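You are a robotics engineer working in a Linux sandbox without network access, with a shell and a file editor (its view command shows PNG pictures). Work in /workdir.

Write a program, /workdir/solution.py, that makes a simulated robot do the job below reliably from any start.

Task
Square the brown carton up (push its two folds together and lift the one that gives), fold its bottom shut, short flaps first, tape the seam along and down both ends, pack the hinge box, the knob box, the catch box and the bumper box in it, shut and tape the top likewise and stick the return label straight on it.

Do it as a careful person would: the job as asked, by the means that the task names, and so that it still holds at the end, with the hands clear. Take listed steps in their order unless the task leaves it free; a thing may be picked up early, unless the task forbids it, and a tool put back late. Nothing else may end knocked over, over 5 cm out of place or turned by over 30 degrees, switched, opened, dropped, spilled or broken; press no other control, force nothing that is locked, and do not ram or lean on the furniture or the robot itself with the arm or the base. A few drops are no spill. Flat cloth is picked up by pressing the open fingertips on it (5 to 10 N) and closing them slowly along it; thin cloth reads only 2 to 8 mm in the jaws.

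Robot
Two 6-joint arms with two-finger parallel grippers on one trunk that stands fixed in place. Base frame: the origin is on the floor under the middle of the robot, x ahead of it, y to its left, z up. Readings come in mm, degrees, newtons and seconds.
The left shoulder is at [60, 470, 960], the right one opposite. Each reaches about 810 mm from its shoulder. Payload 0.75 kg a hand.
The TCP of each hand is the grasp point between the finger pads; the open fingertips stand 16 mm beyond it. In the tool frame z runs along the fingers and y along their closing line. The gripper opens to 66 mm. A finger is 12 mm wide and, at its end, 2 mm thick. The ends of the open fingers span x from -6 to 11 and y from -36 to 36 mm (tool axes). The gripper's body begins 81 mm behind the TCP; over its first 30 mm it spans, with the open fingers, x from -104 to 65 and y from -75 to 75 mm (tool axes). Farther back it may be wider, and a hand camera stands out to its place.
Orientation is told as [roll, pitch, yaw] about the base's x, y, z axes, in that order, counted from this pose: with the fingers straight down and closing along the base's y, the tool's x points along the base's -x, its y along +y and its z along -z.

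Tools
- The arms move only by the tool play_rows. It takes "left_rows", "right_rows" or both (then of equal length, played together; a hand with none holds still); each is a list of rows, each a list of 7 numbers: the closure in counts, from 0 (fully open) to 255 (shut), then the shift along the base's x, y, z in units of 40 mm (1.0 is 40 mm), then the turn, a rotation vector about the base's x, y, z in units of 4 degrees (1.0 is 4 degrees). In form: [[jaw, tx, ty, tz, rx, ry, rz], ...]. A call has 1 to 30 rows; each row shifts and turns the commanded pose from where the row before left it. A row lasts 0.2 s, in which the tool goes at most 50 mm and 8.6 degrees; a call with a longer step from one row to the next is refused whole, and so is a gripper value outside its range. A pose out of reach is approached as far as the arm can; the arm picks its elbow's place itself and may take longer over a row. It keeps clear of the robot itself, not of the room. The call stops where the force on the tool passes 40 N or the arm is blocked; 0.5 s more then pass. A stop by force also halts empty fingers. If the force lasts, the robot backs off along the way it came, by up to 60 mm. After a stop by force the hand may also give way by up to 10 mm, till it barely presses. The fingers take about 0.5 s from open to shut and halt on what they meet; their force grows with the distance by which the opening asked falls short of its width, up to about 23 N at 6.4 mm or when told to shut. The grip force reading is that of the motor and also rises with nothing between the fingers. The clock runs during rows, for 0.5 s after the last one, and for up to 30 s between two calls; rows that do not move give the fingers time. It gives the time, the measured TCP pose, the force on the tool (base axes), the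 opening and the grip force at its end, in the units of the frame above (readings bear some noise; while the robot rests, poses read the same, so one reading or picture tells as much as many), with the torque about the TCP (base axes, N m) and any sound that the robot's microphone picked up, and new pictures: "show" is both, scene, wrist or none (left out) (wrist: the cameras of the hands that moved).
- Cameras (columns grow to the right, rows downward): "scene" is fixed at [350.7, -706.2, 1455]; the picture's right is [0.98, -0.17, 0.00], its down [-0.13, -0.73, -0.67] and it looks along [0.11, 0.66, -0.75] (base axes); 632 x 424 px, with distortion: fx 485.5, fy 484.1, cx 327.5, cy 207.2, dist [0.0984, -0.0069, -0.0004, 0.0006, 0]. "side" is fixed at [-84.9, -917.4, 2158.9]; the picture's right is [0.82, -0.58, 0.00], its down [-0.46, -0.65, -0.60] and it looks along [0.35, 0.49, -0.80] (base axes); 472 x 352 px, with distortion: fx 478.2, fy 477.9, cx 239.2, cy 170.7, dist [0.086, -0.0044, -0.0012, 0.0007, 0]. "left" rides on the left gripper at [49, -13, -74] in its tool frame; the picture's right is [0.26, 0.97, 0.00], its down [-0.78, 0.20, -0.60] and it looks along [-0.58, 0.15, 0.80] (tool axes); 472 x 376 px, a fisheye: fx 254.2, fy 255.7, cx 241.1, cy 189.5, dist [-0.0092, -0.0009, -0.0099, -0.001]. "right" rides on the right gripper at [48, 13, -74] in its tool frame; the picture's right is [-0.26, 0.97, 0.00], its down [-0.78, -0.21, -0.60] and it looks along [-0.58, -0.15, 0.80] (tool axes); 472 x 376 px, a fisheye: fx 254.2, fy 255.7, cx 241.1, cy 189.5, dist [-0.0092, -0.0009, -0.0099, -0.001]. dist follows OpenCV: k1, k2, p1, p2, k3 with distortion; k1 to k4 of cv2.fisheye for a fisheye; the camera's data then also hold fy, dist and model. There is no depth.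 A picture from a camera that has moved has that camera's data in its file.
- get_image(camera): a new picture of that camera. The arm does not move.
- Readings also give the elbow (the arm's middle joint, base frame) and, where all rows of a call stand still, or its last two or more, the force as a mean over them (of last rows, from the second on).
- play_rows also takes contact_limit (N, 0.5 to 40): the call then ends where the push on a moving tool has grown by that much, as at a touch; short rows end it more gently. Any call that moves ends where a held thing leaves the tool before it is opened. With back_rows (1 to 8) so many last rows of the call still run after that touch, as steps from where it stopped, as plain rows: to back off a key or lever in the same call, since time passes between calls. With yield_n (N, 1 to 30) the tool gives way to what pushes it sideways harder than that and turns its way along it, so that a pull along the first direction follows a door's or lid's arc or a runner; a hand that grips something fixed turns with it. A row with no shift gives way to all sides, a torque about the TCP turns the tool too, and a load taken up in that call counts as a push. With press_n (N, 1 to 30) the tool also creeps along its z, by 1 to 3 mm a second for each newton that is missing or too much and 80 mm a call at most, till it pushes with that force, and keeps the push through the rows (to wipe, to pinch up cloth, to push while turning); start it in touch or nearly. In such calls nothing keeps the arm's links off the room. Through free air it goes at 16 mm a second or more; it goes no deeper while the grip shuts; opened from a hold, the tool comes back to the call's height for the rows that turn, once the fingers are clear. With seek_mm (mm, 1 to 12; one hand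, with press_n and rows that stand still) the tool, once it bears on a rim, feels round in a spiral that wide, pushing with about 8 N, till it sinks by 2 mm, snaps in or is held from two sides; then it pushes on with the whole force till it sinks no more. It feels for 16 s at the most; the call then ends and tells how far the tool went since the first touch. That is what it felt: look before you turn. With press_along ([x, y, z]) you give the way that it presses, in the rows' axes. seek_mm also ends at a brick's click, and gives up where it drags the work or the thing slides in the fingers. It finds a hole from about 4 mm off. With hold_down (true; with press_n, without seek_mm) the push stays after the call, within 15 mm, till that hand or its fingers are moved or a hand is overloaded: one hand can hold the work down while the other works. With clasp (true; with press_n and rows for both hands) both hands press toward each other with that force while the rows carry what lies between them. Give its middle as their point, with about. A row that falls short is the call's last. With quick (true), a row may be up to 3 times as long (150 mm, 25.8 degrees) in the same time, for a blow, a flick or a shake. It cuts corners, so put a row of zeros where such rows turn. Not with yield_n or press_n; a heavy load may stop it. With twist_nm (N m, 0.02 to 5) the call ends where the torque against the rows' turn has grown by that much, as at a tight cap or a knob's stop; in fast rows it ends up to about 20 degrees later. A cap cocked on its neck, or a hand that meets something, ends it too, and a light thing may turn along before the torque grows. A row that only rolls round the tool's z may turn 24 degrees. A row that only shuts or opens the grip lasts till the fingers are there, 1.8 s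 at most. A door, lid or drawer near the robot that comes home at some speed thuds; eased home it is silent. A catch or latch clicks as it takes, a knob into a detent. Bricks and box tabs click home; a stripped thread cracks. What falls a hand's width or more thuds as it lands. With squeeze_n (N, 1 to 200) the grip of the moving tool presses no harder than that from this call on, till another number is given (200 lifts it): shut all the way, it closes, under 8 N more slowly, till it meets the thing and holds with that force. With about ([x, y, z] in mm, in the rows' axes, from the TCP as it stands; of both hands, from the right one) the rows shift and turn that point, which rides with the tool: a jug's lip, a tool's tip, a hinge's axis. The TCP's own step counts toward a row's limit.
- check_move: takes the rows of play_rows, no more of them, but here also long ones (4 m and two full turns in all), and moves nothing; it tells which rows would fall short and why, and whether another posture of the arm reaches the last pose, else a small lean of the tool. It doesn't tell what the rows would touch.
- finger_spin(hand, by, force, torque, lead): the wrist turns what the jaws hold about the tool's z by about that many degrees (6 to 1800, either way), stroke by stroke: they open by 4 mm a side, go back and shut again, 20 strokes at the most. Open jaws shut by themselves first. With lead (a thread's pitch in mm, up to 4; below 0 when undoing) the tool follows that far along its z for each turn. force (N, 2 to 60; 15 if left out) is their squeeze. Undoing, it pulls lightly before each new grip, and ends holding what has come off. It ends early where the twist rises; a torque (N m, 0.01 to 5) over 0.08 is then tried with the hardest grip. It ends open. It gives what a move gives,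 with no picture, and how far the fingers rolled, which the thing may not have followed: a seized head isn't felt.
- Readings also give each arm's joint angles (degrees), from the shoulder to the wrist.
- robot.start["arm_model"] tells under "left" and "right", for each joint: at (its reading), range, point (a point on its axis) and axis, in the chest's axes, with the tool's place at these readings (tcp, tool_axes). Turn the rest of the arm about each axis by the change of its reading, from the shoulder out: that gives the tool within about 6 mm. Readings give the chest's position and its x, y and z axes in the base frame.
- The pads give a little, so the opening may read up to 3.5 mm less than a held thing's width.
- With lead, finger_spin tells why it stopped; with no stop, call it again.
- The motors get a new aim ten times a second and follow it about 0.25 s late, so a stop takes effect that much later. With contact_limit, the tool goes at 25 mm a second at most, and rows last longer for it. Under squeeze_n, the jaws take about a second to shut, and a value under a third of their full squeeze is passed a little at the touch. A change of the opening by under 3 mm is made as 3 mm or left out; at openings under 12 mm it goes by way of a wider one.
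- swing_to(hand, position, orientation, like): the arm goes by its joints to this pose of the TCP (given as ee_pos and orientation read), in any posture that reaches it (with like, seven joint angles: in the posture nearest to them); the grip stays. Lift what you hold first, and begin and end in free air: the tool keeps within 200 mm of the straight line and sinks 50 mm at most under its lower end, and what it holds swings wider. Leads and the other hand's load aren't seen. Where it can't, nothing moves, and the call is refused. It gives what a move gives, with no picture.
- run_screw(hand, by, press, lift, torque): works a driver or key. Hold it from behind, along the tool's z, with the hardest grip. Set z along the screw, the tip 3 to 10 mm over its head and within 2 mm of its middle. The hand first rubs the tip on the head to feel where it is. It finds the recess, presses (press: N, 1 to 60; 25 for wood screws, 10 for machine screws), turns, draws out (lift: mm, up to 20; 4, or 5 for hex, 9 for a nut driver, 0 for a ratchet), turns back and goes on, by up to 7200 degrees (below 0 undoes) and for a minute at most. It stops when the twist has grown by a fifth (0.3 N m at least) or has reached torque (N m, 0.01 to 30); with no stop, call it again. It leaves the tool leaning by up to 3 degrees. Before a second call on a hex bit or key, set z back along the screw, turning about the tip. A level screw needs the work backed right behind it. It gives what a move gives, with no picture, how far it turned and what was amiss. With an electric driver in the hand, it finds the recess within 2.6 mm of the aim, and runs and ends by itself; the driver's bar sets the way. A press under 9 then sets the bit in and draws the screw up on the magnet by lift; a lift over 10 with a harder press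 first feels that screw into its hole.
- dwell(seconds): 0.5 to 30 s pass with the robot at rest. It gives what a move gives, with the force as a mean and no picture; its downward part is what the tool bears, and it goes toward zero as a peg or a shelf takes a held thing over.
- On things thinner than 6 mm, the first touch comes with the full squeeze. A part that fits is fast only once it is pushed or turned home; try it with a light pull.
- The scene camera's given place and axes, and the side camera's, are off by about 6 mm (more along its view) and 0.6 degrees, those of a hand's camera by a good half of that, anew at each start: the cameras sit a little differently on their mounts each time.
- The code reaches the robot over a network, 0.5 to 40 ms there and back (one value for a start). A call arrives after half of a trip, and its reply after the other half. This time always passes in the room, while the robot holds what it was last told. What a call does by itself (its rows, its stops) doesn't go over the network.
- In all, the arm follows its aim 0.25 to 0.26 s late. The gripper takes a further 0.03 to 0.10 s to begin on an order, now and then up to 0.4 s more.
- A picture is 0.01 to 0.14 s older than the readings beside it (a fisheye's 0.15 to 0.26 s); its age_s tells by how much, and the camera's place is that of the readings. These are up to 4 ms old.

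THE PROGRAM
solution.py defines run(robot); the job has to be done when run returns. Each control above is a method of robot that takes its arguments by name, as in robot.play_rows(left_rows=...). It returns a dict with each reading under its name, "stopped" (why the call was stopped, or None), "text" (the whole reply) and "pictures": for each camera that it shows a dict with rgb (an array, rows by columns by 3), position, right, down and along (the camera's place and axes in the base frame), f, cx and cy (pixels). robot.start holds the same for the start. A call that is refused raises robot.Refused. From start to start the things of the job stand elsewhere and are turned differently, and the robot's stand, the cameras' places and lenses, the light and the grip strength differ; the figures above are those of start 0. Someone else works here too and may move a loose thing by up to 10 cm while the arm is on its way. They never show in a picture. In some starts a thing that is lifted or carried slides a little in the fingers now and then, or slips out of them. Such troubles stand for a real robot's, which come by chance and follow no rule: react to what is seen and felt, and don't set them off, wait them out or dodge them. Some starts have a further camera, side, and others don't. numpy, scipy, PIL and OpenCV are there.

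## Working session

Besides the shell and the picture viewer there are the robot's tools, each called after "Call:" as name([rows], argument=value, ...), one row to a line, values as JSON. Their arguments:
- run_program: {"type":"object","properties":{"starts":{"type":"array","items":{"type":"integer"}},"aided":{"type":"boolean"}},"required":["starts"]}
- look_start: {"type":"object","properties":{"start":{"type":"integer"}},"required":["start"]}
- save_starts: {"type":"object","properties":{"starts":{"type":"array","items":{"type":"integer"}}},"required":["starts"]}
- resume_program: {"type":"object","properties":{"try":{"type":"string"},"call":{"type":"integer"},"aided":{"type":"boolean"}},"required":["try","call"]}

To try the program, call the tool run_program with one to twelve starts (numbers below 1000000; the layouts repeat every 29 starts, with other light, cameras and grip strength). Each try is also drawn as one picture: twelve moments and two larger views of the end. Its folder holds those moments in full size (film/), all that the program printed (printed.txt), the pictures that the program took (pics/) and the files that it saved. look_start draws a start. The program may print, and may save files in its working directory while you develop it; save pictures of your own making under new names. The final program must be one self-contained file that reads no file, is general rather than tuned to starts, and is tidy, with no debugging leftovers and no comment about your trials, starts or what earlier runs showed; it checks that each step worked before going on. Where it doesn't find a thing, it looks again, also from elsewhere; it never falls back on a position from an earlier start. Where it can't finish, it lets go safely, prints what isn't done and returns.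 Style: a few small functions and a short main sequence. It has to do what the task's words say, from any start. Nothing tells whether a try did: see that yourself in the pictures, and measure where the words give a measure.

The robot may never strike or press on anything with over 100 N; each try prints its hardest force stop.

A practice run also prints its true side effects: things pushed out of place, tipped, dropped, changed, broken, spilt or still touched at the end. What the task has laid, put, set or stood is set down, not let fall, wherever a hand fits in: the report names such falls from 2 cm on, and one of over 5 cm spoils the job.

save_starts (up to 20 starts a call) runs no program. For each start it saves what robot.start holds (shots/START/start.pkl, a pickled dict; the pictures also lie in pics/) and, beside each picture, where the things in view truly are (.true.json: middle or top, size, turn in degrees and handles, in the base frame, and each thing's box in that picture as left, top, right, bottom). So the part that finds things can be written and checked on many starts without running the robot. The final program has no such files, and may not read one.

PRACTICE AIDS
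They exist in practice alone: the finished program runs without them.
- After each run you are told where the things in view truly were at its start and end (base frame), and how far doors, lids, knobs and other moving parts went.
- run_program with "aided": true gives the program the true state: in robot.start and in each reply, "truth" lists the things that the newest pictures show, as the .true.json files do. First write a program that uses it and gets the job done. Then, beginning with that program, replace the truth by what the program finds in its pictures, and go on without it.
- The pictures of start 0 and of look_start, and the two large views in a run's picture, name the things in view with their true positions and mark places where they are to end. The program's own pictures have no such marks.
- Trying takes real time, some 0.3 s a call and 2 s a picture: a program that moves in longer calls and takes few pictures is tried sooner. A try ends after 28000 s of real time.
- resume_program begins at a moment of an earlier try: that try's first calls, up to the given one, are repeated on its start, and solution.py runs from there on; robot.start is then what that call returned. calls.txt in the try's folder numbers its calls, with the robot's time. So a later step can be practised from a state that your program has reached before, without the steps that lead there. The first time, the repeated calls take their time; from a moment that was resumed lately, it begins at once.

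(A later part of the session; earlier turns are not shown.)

```bash
cd /workdir; cat s/7flaps.py s/8pack.py
```

```text
# ---------------------------------------------------------------- standing the carton up

# How far the upper flaps (near, far, left, right) are folded in.
UNFOLDED, WIDE_OPEN, AJAR, SHUT_TOP = (0, 0, 0, 0), (0, -46, 0, 0), (53, 53, 90, 90), (90, 90, 90, 90)


def find_lying(views, near, end):
    """The squared carton on its front wall, with its far end this far from the middle of its walls."""
    fit = find(lambda x, y, yaw, angle: lying_carton(x, y, yaw, angle, end), CARD, (*near.pose, 90), views, 130, range(-40, 41, 10), (8,))
    if sure(fit, 0.75, 40) and abs(fit.values[3] - 90) < 15:
        return Frame(*fit.values[:3], (227, 254, 157))


def find_upright(views, near, top, *states):
    """The standing carton, whose upper flaps are about as in one of the states."""
    fit = max((find(upright_carton, CARD, (*near.pose, 0, top, *state), views, 130, range(-40, 41, 10), (4, 1, 10, 10, 10, 10), tries=1)
               for state in states), key=lambda fit: fit.score)
    if sure(fit, 0.7, 40):
        F = Frame(*fit.values[:2], fit.values[2] + fit.values[3] / 2, (227, 157, top))
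        F.flaps = fit.values[5:]
        return F


def watching(job, hand, height):
    """From where the left hand sees the carton's left end, and the right hand its near side."""
    return (*gaze(job.carton.at(0, 0, height - 60), 370, *((-50, 35) if hand is job.left else (45, 28))), OPEN)


def view_carton(job, height):
    job.fly({h: watching(job, h, height) for h in job.hands}, height + 40)
    return job.look("left", "right", *job.fixed)


def see_lying(job, end):
    found = find_lying(view_carton(job, 157), job.carton, end)
    job.carton = found or job.carton
    return found


def see_upright(job, top, *states):
    for _ in range(2):
        found = find_upright(view_carton(job, top + 76), job.carton, top, *states)
        if found:
            job.carton = found
            return found
        job.carton = job.carton.towards(job.spot, 1)
    raise Failed("the carton is not seen standing")


def work_spot(job):
    """Where both hands reach all of the standing carton."""
    def worth(F):
        room, firm = gap(F, job.things(job.carton)), job.inside([F.at(-113, -78, 0)])
        return min(room, 20) + min(firm + 45, 0) - 0.2 * np.linalg.norm(F.pose - (380, -75, -50))
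    return max((Frame(x, y, -50, (227, 157, 0)) for x in range(380, 411, 5) for y in range(-110, -60, 5)), key=worth)


def swinging(A, B, twist, dip, length):
    """The right hand takes the lying carton by its upper near flap, lets it hang, and stands it at B; it then is that long under the fingers."""
    def at(share, w, z, down, jaw=SHUT):
        F = A.towards(B, share)
        return F.at(5, w, z), turn(F.u, -down) @ tool(F.yaw + 90 + twist, 90, -90), jaw
    hang, before = np.hypot(length, 150), at(0, -112, 160, dip, OPEN)
    return [drawn_back(before, 55), before, at(0, -110, 180, dip), at(0, -98, 210, dip + 5), at(0, -75, min(250, hang + 10), dip + 18),
            at(0.15, -45, hang + 14, 60), at(0.55, -20, hang + 24, 68), at(1, -8, hang + 24, 76), at(1, -8, hang - 2, 76),
            at(1, 28, (hang + length) / 2 + 2, 76), at(1, 66, length - 2, 76)]


def plan_stand(A, B, length):
    ways = [(swinging(A, B, twist, dip, length), 0.2 * abs(dip - 25) + 0.1 * abs(twist - 10)) for twist in range(-20, 31, 10) for dip in (20, 30, 40)]
    return max(ways, key=lambda way: min(ease("right", way[0]), 15) - way[1])[0]


def stand_up(job, end):
    """Stands the lying carton on its far end, which is this far from the middle of its walls."""
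    hand, length = job.right, 111 + end
    way = plan_stand(job.carton, job.spot, length)
    job.park(job.left)
    job.fly({hand: way[0]}, 175)
    job.move({hand: way[1]}, speed=80)
    job.move({hand: way[2]}, speed=40, rest=2)
    tell(job, 'pinched', job.carton, 'r')
    if hand.width < 1:
        raise Failed("the fingers missed the carton's flap")
    job.move({hand: way[3:8]}, speed=110)
    job.move({hand: way[8:]}, speed=70)
    job.grip(hand, jaw_for(33))
    job.settle({hand: drawn_back(hand.aim, 55)})
    job.carton = job.spot


def clasping(job, w, *points):
    """Both hands' way points on the end walls: each is the carton's place, a height, a gap to the walls and a force.
    The fingers are rolled, as only their flanks have a hold on card."""
    def on_wall(side, end, F, z, out, force):
        pose = within_reach(side, *at_tip(F.at(end * (113 + out), w, z), tool(F.yaw + 90 + 75 * end, 41, 35 * end)))
        return pushing(side, (*pose, SHUT), -end * force * F.u)
    return {h: [on_wall(h.name, end, *point) for point in points] for h, end in zip(job.hands, (-1, 1))}


def carry_carton(job, w, *points):
    """Clasps the carton between the shut fingertips, takes it through some places and heights, and lets it go."""
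    (F, z), (G, z1) = points[0], points[-1]
    job.fly({h: way[0] for h, way in clasping(job, w, (F, z + 70, 45, 0)).items()}, z + 70)
    job.settle(clasping(job, w, (F, z, 22, 0)), 100)
    job.move(clasping(job, w, (F, z, 0, 0), (F, z, 0, 7)), speed=50, rest=1)
    tell(job, 'clasped', F)
    for point in points[1:]:
        job.move(clasping(job, w, (*point, 0, 7)), speed=60, spin=20, rest=3)
        tell(job, 'carried', F)
        if np.linalg.norm(job.left.tip() - job.right.tip()) < 215:
            raise Failed("the carton has slipped from between the hands")
    job.settle(clasping(job, w, (G, z1, 5, 0), (G, z1 + 6, 25, 0), (G, z1 + 85, 45, 0)), 80)


def lay_down(job):
    """Lifted by the near upper corners of its end walls, the carton swings over, and comes down on its far wall."""
    F = job.carton
    carry_carton(job, -45, (F, 130), (F, 195), (F, 123))
    job.carton = F.moved(0, -50, (227, 254, 157))
    if not see_lying(job, 54):
        raise Failed("the carton is not seen lying")


def line_up(job, top, *states):
    """Looks at the standing carton, and brings it to the work spot if it is not there. It is lifted if it stands on its flaps."""
    for _ in range(4):
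        F, z = see_upright(job, top, *states), top - 15
        if np.linalg.norm(F.c - job.spot.c) < 16 and abs(F.yaw - job.spot.yaw) < 6:
            return F
        lift = 12 * (top > RIM)
        carry_carton(job, 0, (F, z), *[(F.towards(job.spot, k), z + lift) for k in (0, 0.5, 1)], (job.spot, z))
        job.carton = job.spot
    raise Failed("the carton could not be brought to its place")


# ---------------------------------------------------------------- folding the flaps

FOLD = (0, 60, 1), (10, 60, 4), (25, 60, 6), (45, 58, 6.5), (65, 54, 7), (80, 48, 8), (91, 48, 8)


def fold_short_flaps(job, top):
    """Each hand pushes a short flap over, and then squeezes it against its wall between the fingers till the crease has set."""
    F, ends = job.carton, dict(zip(job.hands, (-1, 1)))
    axes = {h: max((tool(F.yaw + 90 + 90 * end, 20, roll) for roll in (90, -90)), key=lambda R: -abs(joints(h.name, F.at(110 * end, 0, top), R)[5]))
            for h, end in ends.items()}

    def at(h, inwards, up, width=66):
        return at_tip(F.at(ends[h] * (109 - inwards), 0, top - 4 + up), axes[h], jaw_for(width), aside=width / 2)
    both = lambda *points: {h: [at(h, *p) for p in points] for h in ends}
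    job.fly({h: at(h, -35, 55) for h in ends}, top + 95)
    job.move(both((-3, 55), (16, 52), (37, 41), (48, 20), (49, 3), (45, -15), (40, -35, 62)), speed=70)
    tell(job, 'over', F)
    for point in ((35, -45, 50), (28, -48, 37), (21, -48, 24))[:2 if top == RIM else 3]:
        with suppress(Failed):  # the robot may take the yielding flap for a thing that has left its fingers
            job.move(both(point), speed=40, rest=2, squeeze_n=6)
    job.wait(15 if top == RIM else 10)
    tell(job, 'held', F)
    job.settle(both((38, -35), (42, -15), (42, 5), (22, 38), (-35, 60)), 100)
    job.move({h: h.aim for h in ends}, rest=1, squeeze_n=200)


def on_flap(F, hand, *points):
    """Way points for the shut fingertips on the outside of the far (left hand) or near (right hand) long flap.
    Each is an angle by which the flap is bent in, a distance from its crease and a force."""
    side, R = (1, tool(F.yaw - 45, 45)) if hand.name == "left" else (-1, tool(F.yaw + 90, 38))

    def at(angle, radius, force=0.0):
        along, into = cos(angle) * UP - side * sin(angle) * F.v, -sin(angle) * UP - side * cos(angle) * F.v
        return pushing(hand.name, at_tip(F.at(0, side * 76.5, F.size[2]) + radius * along - 4 * into, R, SHUT), force * into)
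    return [at(*point) for point in points]


def folding(angle):
    """The points that take a long flap from this angle down."""
    return [(angle - 22, 60), (angle / 2 - 10 if angle < 0 else angle - 10, 58), *[point for point in FOLD if point[0] > angle - 5]]


def fold_stiff_flap(job, hand, angle):
    """Pushes harder and harder till a long flap gives, while the other hand holds the carton down."""
    F = job.carton
    job.move({hand: on_flap(F, hand, (-60, 25), (min(angle, 0) - 22, 60), (-5, 60), (10, 60, 4))}, speed=70)
    for extra in (0, 2, 4, 6):
        job.move({hand: on_flap(F, hand, (30, 58, 6 + extra))}, speed=50, rest=1)
        say('   stiff', hand.name[0], extra, fm(F.of(hand.tip())), fm(F.of(F.c + hand.force)), state())
        if abs(F.of(hand.tip())[1]) < 57:
            break
    job.move({hand: on_flap(F, hand, *[(a, radius, force + 0.7 * extra) for a, radius, force in FOLD[3:]])}, speed=60)


def fold_long_flaps(job, top):
    """Each hand pushes a long flap over, and holds it down till the crease has set. While one begins, the other backs its wall up;
    but the empty carton would tip, so there both begin together."""
    F, (left, right) = job.carton, job.hands
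    angles = {h: min(a, 0) if a < 35 else AJAR[0] for h, a in zip((right, left), F.flaps)}
    first, second = (right, left) if angles[right] > 0 else (left, right)
    job.fly({h: on_flap(F, h, (a - 22, 66 - 0.42 * min(a, 0)))[0] for h, a in angles.items()}, top + 95)
    if angles[first] > 0:
        job.move({first: on_flap(F, first, *folding(angles[first]))}, speed=60)
        fold_stiff_flap(job, second, angles[second])
    elif top == RIM:
        way = folding(angles[first])
        job.move({second: on_flap(F, second, (-22, 40), (-22, 10), (0, -8))}, speed=70)
        job.move({first: on_flap(F, first, *way), second: on_flap(F, second, *[(0, -8, 0.6 * sum(force) * cos(a)) for a, _, *force in way])}, speed=60)
        fold_stiff_flap(job, second, angles[second])
    else:
        job.move({h: on_flap(F, h, *folding(a)) for h, a in angles.items()}, speed=60)
    job.wait(7 if min(angles.values()) > -20 else 18)
    tell(job, 'held', F)
    job.settle({h: on_flap(F, h, (80, 50, 5), (60, 56), (40, 66), (25, 95)) for h in angles}, 100)


def shut(job, top):
    """Folds the flaps that are seen to stand, short ones first."""
    fars = (0, WIDE_OPEN[1]) if top == RIM else (0,)
    states = [(0, far, left, right) for far in fars for left in (0, 90) for right in (0, 90)] + [AJAR, SHUT_TOP, (0, 53, 90, 90), (53, 0, 90, 90)]
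    for _ in range(6):
        flaps = line_up(job, top, *states).flaps
        if min(flaps[2:]) < 55:
            fold_short_flaps(job, top)
        elif min(flaps[:2]) < 35:
            fold_long_flaps(job, top)
        else:
            return
    raise Failed("the flaps do not stay folded")


# ---------------------------------------------------------------- packing

FLOOR, TILT = 7.5, 20
# For each box: how far ahead of its middle it is taken, where along the carton it is set down, and where to its near side is pushed.
STOWING = {"catch": (9, -26, -67), "bumper": (6, 27, 71), "hinge": (18, -28, -22), "knob": (16, 25, None)}


def open_wide(job):
    """The right hand holds the near wall while the left bends the far flap outwards, so that a hand fits in, and then draws the carton aside."""
    F, (left, right), aside = job.carton, job.hands, Frame(395, -145, -50, job.carton.size)
    bending = lambda *points: [at_tip(F.at(0, w, RIM + up), turn(F.u, -lean) @ tool(F.yaw, 38), SHUT) for w, up, lean in points]
    R = max((tool(F.yaw + 90, 4, roll) for roll in (90, -90)), key=lambda R: slack("right", F.at(0, -74, RIM), R))
    job.park(left)
    job.fly({right: (F.at(0, -79, RIM + 110), R, OPEN)}, RIM + 100)
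    job.move({right: (F.at(0, -74, RIM + 9), R)}, speed=100)
    job.grip(right, SHUT)
    job.fly({left: bending((55, 100, 10))[0]}, RIM + 100)
    tell(job, 'pinched', F)
    job.move({left: bending((55, 62, 10), (80, 58, 10), (112, 44, 18), (132, 18, 25), (135, 0, 25))}, speed=55)
    job.wait(6)
    tell(job, 'out', F)
    job.settle({left: bending((120, 40, 25), (95, 110, 20))}, 100)
    job.move({right: (aside.at(0, -74, RIM + 9), turn(UP, aside.yaw - F.yaw) @ R)}, speed=70)
    job.grip(right, jaw_for(33))
    job.settle({right: drawn_back(right.aim, 105)})
    job.carton = aside
    if see_upright(job, RIM, UNFOLDED, WIDE_OPEN).flaps[1] > -30:
        raise Failed("the far flap is not bent outwards")


def taking(name, box, floor=0.0, lean=0.0):
    """The right hand's grasp of a box for packing."""
    return grasp(box, 180 * (abs(wrap(box.yaw - 55)) > 90), TILT, lean, STOWING[name][0], floor)


def handy(job, name, F):
    """How well the right hand can take a box from this place."""
    carton = job.carton.moved(0, 25, (227, 207, RIM + 76))
    things = [carton, *job.things(job.boxes[name], job.carton)]
    return merit(job.right, taking(name, F), things) + 2 * min(gap(F, things) - 10, 0) + 2 * min(job.inside(F.footprint()[[0, 4, -5, -1]]) - 8, 0)


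def handing_places(job, name):
    places = [Frame(x, y, yaw, job.boxes[name].size) for x in range(290, 480, 15) for y in range(40, 150, 10) for yaw in (40, 55, 70)]
    return sorted(((handy(job, name, F) - 0.01 * np.linalg.norm(F.pose - (350, 90, 60)), F) for F in places), key=lambda place: -place[0])[:20]


def over_floor(job, name, s, up):
    """The right hand's pose that holds a box this far along the carton, and this high above its floor. It leans away from an end wall."""
    F, lean = job.carton, 0.6 * (np.clip(s, -28, 28) - s)
    return taking(name, Frame(*F.at(s, 31 - STOWING[name][0], 0)[:2], F.yaw + 90, job.boxes[name].size), FLOOR + up, lean)


def push_aside(job, name):
    """The shut fingers push a box towards its end wall. The left hand backs that wall up if it can, or else the carton may slide along."""
    F, (left, right), push = job.carton, job.hands, STOWING[name][2]
    way, backing = np.sign(push), [at_tip(F.at(s, 0, z), tool(F.yaw - 35, 58), SHUT) for s, z in ((-160, 140), (-140, 80), (-115, 80))]
    track = [(-8 * way, 52, 0), (-8 * way, 17, 5), ((push - 8 * way) / 2, 17, 20), (push, 17, 25), (push - 12 * way, 25, 20), (0, 60, 0)]
    job.grip(right, SHUT)
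    if way < 0:
        job.fly({left: backing[0]}, 140)
        job.move({left: backing[1:]}, speed=90)
    job.move({right: [at_tip(F.at(s, 30, z), turn(F.v, -way * lean) @ tool(F.yaw + 90, TILT)) for s, z, lean in track]}, speed=70)
    inbox(job, name, 'pushed')
    if way < 0:
        job.move({left: backing[1::-1]})


def see_packed(job, name):
    """The hand comes out, and looks whether the box's paint shows inside the carton."""
    F = job.carton
    job.settle({job.right: [over_floor(job, name, 0, 70), (*over_floor(job, name, 0, 190), OPEN), gaze(F.at(0, 25, 20), 300, F.yaw + 90, 0)]})
    views = job.look("right", *job.fixed)
    job.carton = F = find_upright(views, F, RIM, WIDE_OPEN) or F
    pixels = views[0].pixels(np.array([[F.at(s, w, 35) for s in range(-108, 109, 2)] for w in range(-72, 73, 2)]))
    say('   packed', name, *[f"{n[0]}:{4 * (sample(views[0].shows(BOX_PAINTS[n][:1]), pixels) > 0).sum()}" for n in BOXES])
    if (sample(views[0].shows(BOX_PAINTS[name][:1]), pixels) > 0).sum() < 60:
        raise Failed(f"the {name} box is not seen in the carton")


def stow(job, name):
    """Lowers the held box into the carton, lets it go on the floor and pushes it aside. False if it has left the fingers."""
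    hand, size, (_, s, push) = job.right, job.boxes[name].size, STOWING[name]
    at = lambda s, up: over_floor(job, name, s, up)
    if push and size[1] < BOXES[name][1]:  # a box on its side would catch on the edge of the short flap below
        s = 45 * np.sign(s)
    job.fly({hand: at(0, 205)}, 215)
    F = find_upright(job.look("right", *job.fixed), job.carton, RIM, WIDE_OPEN)
    if not F:
        raise Failed("the carton is not seen below the box")
    job.carton = F
    job.settle({hand: at(0, 190)})
    inbox(job, name, 'over')
    if not holding(hand, size[1]):
        return False
    job.settle({hand: [at(0, 110), at(0.3 * s, 62), at(s, 48)]}, 90)
    inbox(job, name, 'in')
    job.move({hand: at(s, -2)}, speed=50, rest=1)
    inbox(job, name, 'down')
    job.grip(hand, jaw_for(min(size[1] + 10, 66)))
    job.move({hand: at(s, 32)}, speed=80)
    inbox(job, name, 'free')
    if push:
        push_aside(job, name)
    see_packed(job, name)
    return True


def pack_box(job, name):
    """The left hand brings a box to where the right hand takes it."""
    for _ in range(6):
        if clearance(job.boxes[name].c[None], [job.carton]) < 0:
            break
        if handy(job, name, job.boxes[name]) < handing_places(job, name)[0][0] - 12:
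            carry(job, name, lambda: handing_places(job, name))
        job.park(job.left)
        if pick_box(job, job.right, name, lambda box: taking(name, box), 195) and stow(job, name):
            break
    else:
        raise Failed(f"the {name} box could not be packed")
    del job.boxes[name]
```

```bash
cd /workdir; cat s/8tape.py; cat d/dev.py d/hooks.py
```

```text
# ---------------------------------------------------------------- taping

def gun_grasp(gun, twist=0.0, tilt=8.0):
    """The right hand on the tape gun's handle, the same way round on the gun whichever side is up. The usual grasp is shallow:
    the hand ends up on the gun's other side when that swings down, and the hold is then deep."""
    return gun.at(-90, -17 * gun.side, 34 + 9 * gun.side), tool(gun.yaw, tilt, twist + 90 - 90 * gun.side)


def best_gun_grasp(job):
    worth = lambda twist, tilt: merit(job.right, gun_grasp(job.gun, twist, tilt), [job.carton]) - 0.3 * abs(twist) - 0.2 * abs(tilt - 8)
    return gun_grasp(job.gun, *max(((twist, tilt) for twist in range(-24, 25, 8) for tilt in (-22, -7, 8, 23)), key=lambda way: worth(*way)))


def gun_axes(F, pitch):
    """The gun's axes when it hangs along the seam, with its handle leaning ahead by pitch."""
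    return turn(F.v, pitch) @ np.column_stack([-UP, -F.u, F.v])


def see_held_gun(job):
    """Notes how the gun sits in the fingers now: the roller's place and the gun's axes, in the tool's axes."""
    (view,), (p, R), held = job.look("right"), job.right.pose, job.held

    def shifted(slide, across, swing, pitch):
        G = held[1] @ spun(vec(0, swing, pitch))
        return G @ (held[0] @ held[1] + (slide, 0, across)), G
    fit = Fit(lambda *by: p + (shifted(*by)[0] + HANDLE @ shifted(*by)[1].T) @ R.T, np.zeros(4), (15, 15, 8, 6),
              [view], [view.shows(["blue"])], (50, 40, 30, 20, 14, 8, 8, 5, 5))
    job.held = shifted(*fit.values)
    say('   held', fm(fit.values, 1), '%.2f/%d' % (fit.share, fit.agreed), fm(job.held[0] @ job.held[1]), 'a%.0f' % np.degrees(np.arctan2(*job.held[1][::2, 0])))
    if not sure(fit, 0.5, 22):
        raise Failed("the tape gun is not seen in the fingers")


def hang_gun(job):
    """Low over the free part of the table, eases the grip for a moment, so that the gun hangs straight down."""
    hand = job.right
    R = tool(job.carton.yaw + 90, np.interp(job.reply["right_grasp_force"], (23, 33), (48, 52)))
    job.settle({hand: flight(hand, (vec(470, -520, 1050), R), 285)}, 120, 30)
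    job.grip(hand, SHUT, rest=12, squeeze_n=6)
    job.grip(hand, SHUT, rest=5, squeeze_n=200)
    G = R.T @ gun_axes(job.carton, 0)
    job.held = G @ (245, -33.3, 3), G


def take_gun(job):
    hand = job.right
    job.gun = find_gun(hover(job, hand, best_gun_grasp(job), job.carton.size[2] + 70), job.gun) or search(job, find_gun)
    pose = best_gun_grasp(job)
    job.fly({hand: within_reach(hand.name, *raised(pose, 50))}, 100)
    job.move({hand: pose}, speed=80)
    job.grip(hand, SHUT)
    if not holding(hand, 22):
        job.grip(hand, OPEN)
        raise Failed("the fingers missed the tape gun")
    job.move({hand: [within_reach(hand.name, pose[0] + by, pose[1]) for by in (120 * UP + 30 * job.gun.u, 265 * UP + 50 * job.gun.u)]}, speed=120)
    hang_gun(job)


def rolling(job, s, z, pitch, ahead=0.0, down=0.0, w=0.0):
    """The right hand's way point that has the roller at s and z from the middle of the carton's top, and presses it ahead and down."""
    F, (offset, axes) = job.carton, job.held
    G, roller, force = gun_axes(F, pitch), F.at(s, w + 0.7 * down, F.size[2] + z), ahead * F.u - down * UP
    R = G @ axes.T
    p = roller - R @ offset
    torque = np.cross(roller - p, force) + np.cross(G @ (125, 22, 0), 3.5 * UP)
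    return pushing("right", (p, turn(F.v, 0.004 * torque @ F.v) @ R), force + 3.5 * UP, torque)


def bracing(F, s, w, z, jaw, force=0.0, twist=45):
    return pushing("left", at_tip(F.at(s, w, F.size[2] + z), tool(F.yaw - twist, 50), jaw), -force * UP)


def roll(job, *points, speed=45):
    """Moves the roller through the points, and tells whether tape was heard to unroll. Halfway down a wall it may part."""
    heard = job.move({job.right: [rolling(job, *point) for point in points]}, speed, 25, rest=1)
    gun_look(job, fm(points[-1]) + " " + heard.replace(", ", "") + " rd " + fm(roller(job)))
    if "snap" in heard and all(point[1] >= -30 for point in points):
        raise Failed("the tape broke")
    return "rip" in heard


def tack(job, s, z, to, pitch, forces, w):
    """Rolls a short way on an end wall, harder each time, till the tape takes. Gives that force."""
    for force in forces:
        if roll(job, (s, z, pitch, np.sign(force)), (s, z, pitch, force, 0, w), (s, to, pitch, force, 0, w)):
            return force
    raise Failed("the tape does not stick")


def roller(job):
    """Where the roller is, from the middle of the carton's top."""
    p, R = job.right.pose
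    return job.carton.of(p + R @ job.held[0]) - job.carton.size[2] * UP


def steer(job, s, z, pitch):
    """Brings the roller to a place in free air, and trims the arm till it is there."""
    F = job.carton
    for _ in range(3):
        roll(job, (s, z, pitch))
        off = roller(job) - (s, 0, z)
        if abs(off).max() < 4:
            return
        job.right.trim(F.at(*np.clip(off, -12, 12)) - F.c)


def mount_top(job):
    """Lifts the roller from the left wall over the edge, and sets it down on the seam. If it sinks, the carton has slid ahead."""
    for _ in range(3):
        roll(job, (-126, -4, -10, 0.5), (-126, 26, -5))
        see_held_gun(job)
        steer(job, -105, 23, 2)
        roll(job, (-105, 14, 5, 0, 9))
        if roller(job)[2] > 4:
            return
        job.carton = job.carton.moved(18, 0)
    raise Failed("the roller does not get over the carton's edge")


def lay_tape(job):
    """While the left hand holds the flaps down, the gun rolls up the left wall, along the seam and down the right wall, and cuts."""
    F, (left, right) = job.carton, job.hands
    job.fly({left: bracing(F, 60, 0, 70, OPEN, 0, 30)}, F.size[2] + 60)
    job.move({left: [bracing(F, 60, 0, 30, OPEN, 3, 35), bracing(F, 60, 0, 5, OPEN, 12)]}, speed=60)
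    high = RIM + FLAP - F.size[2]
    round_the_end = [(-60, high + 10, 0, 0, 0, -190), (-165, high, -5, 0, 0, -130), (-160, high - 20, -10), (-145, -20, -12), (-145, -50, -12)]
    job.move({right: [rolling(job, *point) for point in round_the_end]}, 130, 25, rest=2)
    see_held_gun(job)
    steer(job, -145, -50, -12)
    w = (0, 5, -5, 0)[job.attempt] + (6 if F.size[2] == RIM else -3)
    force = tack(job, -126, -50, -38, -12, (6.5, 8, 9.5), w) + 1
    roll(job, (-126, -24, -12, force, 0, w))
    lifted = F.of(right.pose[0] + gun_axes(F, -12) @ job.held[1].T @ job.held[0])[2] - F.size[2] + 24
    roll(job, (-126, -8 - lifted, -12, force, 0, w))
    mount_top(job)
    F = job.carton
    roll(job, (-66, 14, 6, 0.3, 9))
    job.move({left: [bracing(F, 60, 0, 22, OPEN), bracing(F, 40, 70, 25, SHUT, 0, 55), bracing(F, 0, 58, 20, SHUT, 0, 55)]}, speed=80)
    job.move({left: bracing(F, 0, 58, 5, SHUT, 15, 55)}, speed=50)
    if not roll(job, (90, 14, 10, 0.3, 9), speed=60):
        raise Failed("the tape does not follow the seam")
    roll(job, (110, 14, 12, 0.3, 8), (126, 13, 15, 0.3, 3), (142, 10, 20), (144, 0, 50))
    see_held_gun(job)
    steer(job, 138, -10, 73)
    force = tack(job, 126, -10, -22, 73, (-7, -9, -11), 4)
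    roll(job, (126, -49, 73, force, 0.7, 4))
    roll(job, (142, -44, 73))


def leave_carton(job):
    """Takes the gun away, which parts the tape, and then the hand that holds the carton."""
    s = roller(job)[0]
    way = [(155, -30, 52), (185, 30, 20), (185, 40, 0, 0, 0, -100)] if s > 118 else [(s - 10, 45, 0), (s - 10, 45, 0, 0, 0, -150)]
    job.move({job.right: [rolling(job, *point) for point in way]}, 70, 25)
    job.settle({job.left: raised(job.left.pose, 50)})


def put_gun(job):
    """Sets the gun's nose on the table where it was, and lays the handle down; a little turned, if the wrist needs that."""
    hand, steps = job.right, ((75, 48, 70), (68, 70, 40), (62, 68, 0), (50, 56, 0), (35, 42, 0), (20, 28, 0), (8, 16, 0), (0, 10, 0))
    laying = lambda F: [(F.at(135 - 240 * cos(angle), -17, 43 + 240 * sin(angle) - 37 * sin(angle) ** 2 + clear), tool(F.yaw, tilt))
                        for angle, tilt, clear in steps]
    places = [Frame(*(job.gun_rest.pose + (0, 0, by)), job.gun_rest.size) for by in (0, 9, -9, 18, -18)]
    place = max(places, key=lambda F: min(ease("right", laying(F)), 9))
    hang_gun(job)
    job.settle({hand: laying(place)[:2]}, 120, 25)
    job.move({hand: laying(place)[2:]}, 90, 25)
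    job.grip(hand, OPEN)
    job.shift(hand, 90 * UP)
    job.gun, place.side = place, 1


def tape_marks(view, F, places):
    """How much more orange than the card beside it the picture is at each place (s, z), on both sides of the carton's middle line."""
    level = np.log(cv2.GaussianBlur(view.rgb, (0, 0), 1) + 4)
    pixels = view.pixels(np.array([[F.at(s, w, F.size[2] + z) for w in (-58, -46, -5, 5, 46, 58)] for s, z in places]))
    tone = sample(level[..., 0] - level[..., 2], pixels)
    return tone[:, 2:4].min(1) - np.median(tone[:, [0, 1, 4, 5]])


def taped(job):
    """Whether tape is seen along the seam and down both ends."""
    F, ends = job.carton, dict(zip(job.hands, (-1, 1)))
    job.fly({h: (*gaze(F.at(100 * end, 0, F.size[2]), 270, -50 if end < 0 else 90, 48), OPEN) for h, end in ends.items()}, F.size[2] + 50)
    views = job.look("left", "right", *job.fixed)
    job.carton = F = find_upright(views, F, F.size[2], SHUT_TOP) or F
    seam = np.max([tape_marks(view, F, [(s, 0) for s in range(-100, 101, 20)]) for view in views], axis=0)
    legs = [tape_marks(view, F, [(end * 113.5, -z) for z in (12, 20, 28, 36)]) for view, end in zip(views, (-1, 1))]
    say('   tape', ' | '.join(fm(100 * m) for m in (seam, *legs)))
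    return min(*seam, *np.ravel(legs)) > 0.12


def tape(job, top):
    shut(job, top)
    if min(job.carton.flaps[:2]) > 75 and taped(job):
        return
    F = job.carton
    job.park(job.left)
    persist(job, take_gun)
    try:
        see_held_gun(job)
        job.fly({job.left: watching(job, job.left, top + 76)}, top + 116)
        seen = find_upright(job.look("left", *job.fixed), F, top, F.flaps) or F
        if np.linalg.norm(seen.pose - F.pose) > 15:
            job.carton = seen
            raise Failed("the carton has moved")
        try:
            lay_tape(job)
        finally:
            leave_carton(job)
    finally:
        if holding(job.right, 24):
            put_gun(job)
    if not taped(job):
        raise Failed("the tape is not seen all along the seam and down both ends")


# ================================================================ dev only
import builtins, json, pickle, io, base64, zlib, time, sys
np.set_printoptions(precision=0, suppress=True, linewidth=200)
def say(*a):
    with open('log.txt', 'a') as f: builtins.print(*a, file=f)
print = lambda *a: (say(*a), builtins.print(*a))
def fm(v, d=0): return ','.join(f'{x:.{d}f}' for x in v)
CALLS, NOW, KNOWN, LAST, RESUME = [0], {}, {}, {}, None
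def take_truth(r):
    if 'truth' in r:
        NOW.clear(); NOW.update({t['name'].replace('brown carton ', ''): t for t in r['truth']}); KNOWN.update(NOW)
class Spy:
    def __init__(s, robot): s._r = robot; s.start = robot.start; s.Refused = robot.Refused; take_truth(robot.start)
    def __getattr__(s, n):
        f = getattr(s._r, n)
        def g(**k):
            r = f(**k); CALLS[0] += 1; take_truth(r); LAST.update(r)
            fr = sys._getframe(1); where = []
            while fr and len(where) < 3:
                c = fr.f_code
                if c.co_filename == g.__code__.co_filename and c.co_name not in ('move', 'look', '<listcomp>', 'w', 'fly', 'shift', 'grip', 'wait', '<lambda>', '_checked', 'settle'): where.append(f'{c.co_name}:{fr.f_lineno - c.co_firstlineno}')
                fr = fr.f_back
            if r.get('stopped'): say(f'  #{CALLS[0]} STOP', where[:2], str(r['stopped'])[:130])
            extra = {key: str(r[key])[:200] for key in r if not key.startswith(('left_', 'right_', 'chest', 'left joints', 'right joints', 'stop')) and key not in ('taken', 'text', 'time_s', 'truth', 'pictures')}
            if extra and set(extra) != {'heard'} or extra and extra['heard'].replace('rip', '').strip(', '): say(f'  #{CALLS[0]}', where[0], extra)
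            if 'out of reach' in r.get('text', '') and n == 'play_rows': say('  REACH', where[:2], r['left_joint angles'], r['right_joint angles'])
            rig = LAST.get('rig')
            with open('truth.jsonl', 'a') as fh:
                fh.write(json.dumps({'call': CALLS[0], 'fn': n, 'where': where, 'cam': k.get('camera'), 'hands': [a[0] for a in k if a.endswith('_rows')], 'stopped': r.get('stopped'), 'heard': r.get('heard'), 'truth': r.get('truth'),
                    **({'cal': rig.calibration.errors[:2, 6:].tolist(), 'target': [h.target[0].tolist() for h in rig.hands]} if rig else {}),
                    **{a: r[a] for a in r if a.endswith(('ee_pos', 'orientation', 'angles', 'force', 'width', 'torque', 'time_s'))}}) + '\n')
            return r
        return g
class Pk(pickle.Pickler):
    def persistent_id(s, o):
        if isinstance(o, Spy): return 'robot'
        if isinstance(o, type) and globals().get(o.__name__) is o and o.__module__ == Frame.__module__: return o.__name__
def dumps(o):
    b = io.BytesIO(); Pk(b, 4).dump(o); return zlib.compress(b.getvalue(), 1)
def loads(b, robot=None):
    u = type('U', (pickle.Unpickler,), {'persistent_load': lambda s, n: robot if n == 'robot' else globals()[n]})
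    return u(io.BytesIO(zlib.decompress(b))).load()
View.__getstate__ = lambda s: {k: v for k, v in s.__dict__.items() if k != 'rgb'}
View.__setstate__ = lambda s, d: (s.__dict__.update(d), setattr(s, 'rgb', np.float32(d['data']['rgb'])))[0]
def mark(rig, tag):
    first, rig.first = rig.first, []
    open(f'ck_{CALLS[0]}.bin', 'wb').write(dumps((rig, CALLS[0], KNOWN))); rig.first = first
    say(f'[{tag}] #{CALLS[0]} t={LAST.get("time_s", 0):.0f}', state())
def state(T=None):
    T = NOW if T is None else T; s = ''
    for n in sorted(T):
        t = T[n]
        if 'now' in t and abs(t['now']) > 1.5 and n != 'back wall' and not (n == 'right wall' and 'left wall' in T): s += ' ' + ''.join(w[0] for w in n.replace('back', 'K').split()) + f"={t['now']:.0f}"
    for n in ('brown carton', 'inside'):
        if n in T: t = T[n]; s += f" {n[-6:]}:{fm(t.get('centre', t.get('top')))} y{t['yaw']:.0f}" + (f" t{t['tilt']}" if t.get('tilt') else '')
    return s
def begin(robot):
    spy = Spy(robot)
    if RESUME:
        rig, CALLS[0], known = loads(base64.b64decode(RESUME), spy); KNOWN.update({**known, **NOW})
    else: rig = globals().get('Job', Rig)(spy)
    LAST['rig'] = rig
    return rig
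def watch(*names):
    for name in names:
        def wrapper(f, name=name):
            def w(rig, *a, **k):
                try: return f(rig, *a, **k)
                except Failed as e: say('  FAILED', name, e); raise
                finally: mark(rig, name + ''.join(' ' + x for x in a if isinstance(x, str)))
            return w
        if name in globals(): globals()[name] = wrapper(globals()[name])
def _flat():
    t = KNOWN['back wall']; u = unit(np.cross(UP, t['axis'])); u *= -np.sign(u[1]); c = vec(*t['centre']) - 75 * u
    return vec(*c[:2], bearing(u))
def _obj(n):
    t = KNOWN.get(n); return t and vec(*t.get('centre', t.get('top'))[:2], t['yaw'])
FINDS, FITS = [0], []
_find = find
def find(*a, **k):
    f = _find(*a, **k); LAST['fit'] = f; FITS.append(f)
    return f
def hook_find(name, truth):
    if name not in globals(): return
    f = globals()[name]
    def w(*a, **k):
        FITS.clear(); FINDS[0] += 1; blob = dumps((name, a, k, NOW)); r = f(*a, **k); fit = LAST['fit']
        open(f'find_{CALLS[0]}_{FINDS[0]}.bin', 'wb').write(blob)
        try: t = truth(*a)
        except Exception: t = None
        F = r[0] if isinstance(r, tuple) else r
        fit = max(FITS, key=lambda f: f.score)
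        d = None if t is None or F is None else F.pose - t
        if d is not None: d[2] = wrap(d[2], 0, 180)
        if F is None or d is None or name not in QUIET or abs(d).max() > 15 or fit.share < (0.5 if name == 'find_feeder' else 0.8):
            say(f'  #{CALLS[0]}_{FINDS[0]}', name[5:], a[0] if isinstance(a[0], str) else '', F and fm(F.pose), 'err', d is not None and fm(d), '%.2f/%d' % (fit.share, fit.agreed), fm(fit.values[3:]))
        return r
    globals()[name] = w
QUIET = {'find_box', 'find_gun', 'find_flat', 'find_feeder', 'find_lying', 'find_upright'}
hook_find('find_flat', lambda *a: _flat())
hook_find('find_box', lambda n, *a: _obj(n + ' box'))
hook_find('find_gun', lambda *a: _obj('blue tape gun'))
hook_find('find_feeder', lambda *a: Frame(*_obj('return label')).moved(0, 15).pose)
def tell(job, tag, F=None, hands='lr'):
    if not DETAIL[0]: return
    s = f'   {tag} #{CALLS[0]}'
    for h in job.hands:
        if h.name[0] in hands:
            o = (lambda p: F.of(p)) if F else (lambda p: p); z = o(np.zeros(3))
            s += f' {h.name[0]}: tip {fm(o(h.tip()))} e {fm(o(h.pose[0] - h.aim[0]) - z)} F {fm(o(h.force) - z)} w{h.width:.0f} |'
    say(s, state())
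def boxes(tag=''):
    say('   ', tag, *[f"{n[0]}:{fm(t['centre'])} y{t['yaw']:.0f}" + (f" t{t['tilt']}" if t['tilt'] else '') for n in BOXES for t in [NOW.get(n + ' box')] if t])
_pick = pick_box
def pick_box(job, hand, name, *a):
    r = _pick(job, hand, name, *a); t = NOW.get(name + ' box')
    say(f'  #{CALLS[0]} pick', hand.name[0], name, r, 'w%.1f' % hand.width, t and ('in tool', fm((vec(*t['centre']) - hand.pose[0]) @ hand.pose[1]), 't', t['tilt'])); return r
watch('survey', 'carry', 'draw_nearer', 'make_room')
def _lying(*a):
    t = KNOWN['brown carton']; return vec(*t['centre'][:2], t['yaw'])
hook_find('find_lying', _lying)
watch('bring_round', 'square', 'stand_up')
def _upright(*a):
    T = NOW
    for p, q in (('left wall', 'right wall'),):
        if p in T and q in T:
            p, q = vec(*T[p]['centre']), vec(*T[q]['centre']); return vec(*((p + q) / 2)[:2], bearing(q - p))
    t = KNOWN['inside']; return vec(*t['top'][:2], t['yaw'])
hook_find('find_upright', _upright)
watch('fold_short_flaps', 'fold_long_flaps')
from scipy.spatial import cKDTree
def _arm(name, p, R, jaw=0):
    q = joints(name, p, R); e = SHOULDER[name] + 305.9 * (sin(q[1] + 11.3) * heading(q[0]) + cos(q[1] + 11.3) * UP); w = p - 200 * R[:, 2]
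    fore = np.array([w + k * (e - w) + 28 * d for k in np.linspace(0, 1, 10) for d in np.r_[np.eye(3), -np.eye(3)]])
    return np.vstack([p + np.vstack([BODY, FINGERS - np.sign(FINGERS[:, 1:2]) * vec(0, 33 * jaw / 255, 0)]) @ R.T, fore])
_move = Rig.move
def _checked(job, paths, *a, **k):
    P = {h: paths.get(h, (*h.aim, h.jaw)) for h in job.hands}; P = {h: [w] if isinstance(w, tuple) else w for h, w in P.items()}; least = (99, 0); sl = (99, 0, 0)
    for i in range(max(map(len, P.values()))):
        W = {h: (*w[min(i, len(w) - 1)], h.jaw)[:3] for h, w in P.items()}
        A, B = (_arm(h.name, *W[h]) for h in job.hands); least = min(least, (int(cKDTree(A).query(B)[0].min()), i))
        sl = min(sl, *((int(slack(h.name, *W[h])), h.name[0], i) for h in paths))
    if least[0] < 18 or sl[0] < 1: say(f'  #{CALLS[0] + 1} !! hands', least, 'slack', sl)
    return _move(job, paths, *a, **k)
Rig.move = _checked
from scipy.optimize import least_squares
def gun_true(job):
    g = NOW.get('blue tape gun')
    if not g: return None
    c, h = vec(*g['centre']), vec(*g['handles'][0]); y = job.right.pose[1][:, 1] * LAST.get('gy', -1)
    def res(r):
        G = Rotation.from_rotvec(r).as_matrix(); ext = np.abs(G[2]) @ vec(307, 125, 58)
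        return np.r_[G @ vec(-93.5, -17.5, 0) - (h - c), 10 * (G[:, 1] - y), np.degrees(np.arccos(G[2, 2])) - g['tilt'], 0.5 * (ext - (g['foot_top_z'][1] - g['foot_top_z'][0]))]
    x = unit(c - h); y0 = unit(y - (y @ x) * x)
    G = Rotation.from_rotvec(least_squares(res, Rotation.from_matrix(np.column_stack([x, y0, np.cross(x, y0)]) @ turn(UP, -10.6)).as_rotvec()).x).as_matrix()
    return c + G @ vec(141.5, -51, 0), G
def gun_tell(job, tag=''):
    LAST['gy'] = np.sign(tool(0, 0)[:, 1] @ vec(0, 1, 0)); g = gun_true(job); F = job.carton
    if not g: return say('   ', tag, 'no gun')
    try: T = _upright(); T = Frame(*T[:2], wrap(T[2], -45, 180))
    except Exception: T = F
    B = np.array([T.u, T.v, UP]); x, z = B @ g[1][:, 0], B @ g[1][:, 2]; p, R = job.right.pose
    say(f'   {tag} #{CALLS[0]} tr', fm(T.of(g[0]) - F.size[2] * UP), 'p%.0f s%.0f y%.0f' % (np.degrees(np.arctan2(-x[0], -x[2])), np.degrees(np.arcsin(z[2])), np.degrees(np.arctan2(-z[0], z[1]))),
        'h', fm((g[0] - p) @ R), 'g', fm((g[0] - p) @ g[1]), 'a%.0f' % np.degrees(np.arctan2(*(g[1][:, 0] @ R)[::2])), 'F', fm(B @ job.right.force), 'w%.0f' % job.right.width)
watch('take_gun', 'put_gun')
DETAIL, GUN = [0], [0]
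def gun_look(job, tag):
    if DETAIL[0] or GUN[0]: job.look('right'); gun_tell(job, tag)
watch('lay_tape')
watch('lay_down')
watch('open_wide', 'pack_box')
def inbox(job, name, tag):
    if not DETAIL[0]: return
    job.look('right'); F = job.carton
    try: T = _upright(); T = Frame(*T[:2], wrap(T[2], -45, 180))
    except Exception: T = F
    h = job.right
    say(f'   {tag} #{CALLS[0]} tip', fm(F.of(h.tip())), 'e', fm(F.of(h.pose[0]) - F.of(h.aim[0])), 'w%.0f' % h.width, 'dF', fm(F.of(T.c)[:2]), '%.0f' % (T.yaw - F.yaw),
        *[f"{n[0]}:{fm(T.of(vec(*t['centre'])) - BOXES[n][2] / 2 * UP)} y{wrap(t['yaw'] - T.yaw - 90, 0, 180):.0f}" + (f" t{t['tilt']}" if t['tilt'] else '') for n in BOXES for t in [NOW.get(n + ' box')] if t and abs(T.of(vec(*t['centre']))[:2]).max() < 115],
        *[f"{n[0]}={t['now']:.0f}" for n, t in NOW.items() if 'top flap' in n and abs(t['now']) > 3])
watch('lay_label', 'take_label')
def label_tell(job, tag, F, cams=('left', 'right')):
    if not DETAIL[0] and not GUN[0]: return
    job.look(*cams[:1]); t = NOW.get('return label')
    if cams[1:]: job.look(*cams[1:]); t = NOW.get('return label') or t
    h = job.left
    say(f'   {tag} #{CALLS[0]} tip', fm(F.of(h.tip())), 'e', fm(F.of(h.pose[0]) - F.of(h.aim[0])), 'w%.1f' % h.width, 'F', fm(F.of(h.force + F.c)),
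        t and ('label', fm(F.of(vec(*t['centre']))), 'y%.0f t%s' % (t['yaw'] - F.yaw, t.get('tilt')), t.get('size'), t.get('foot_top_z')))
```

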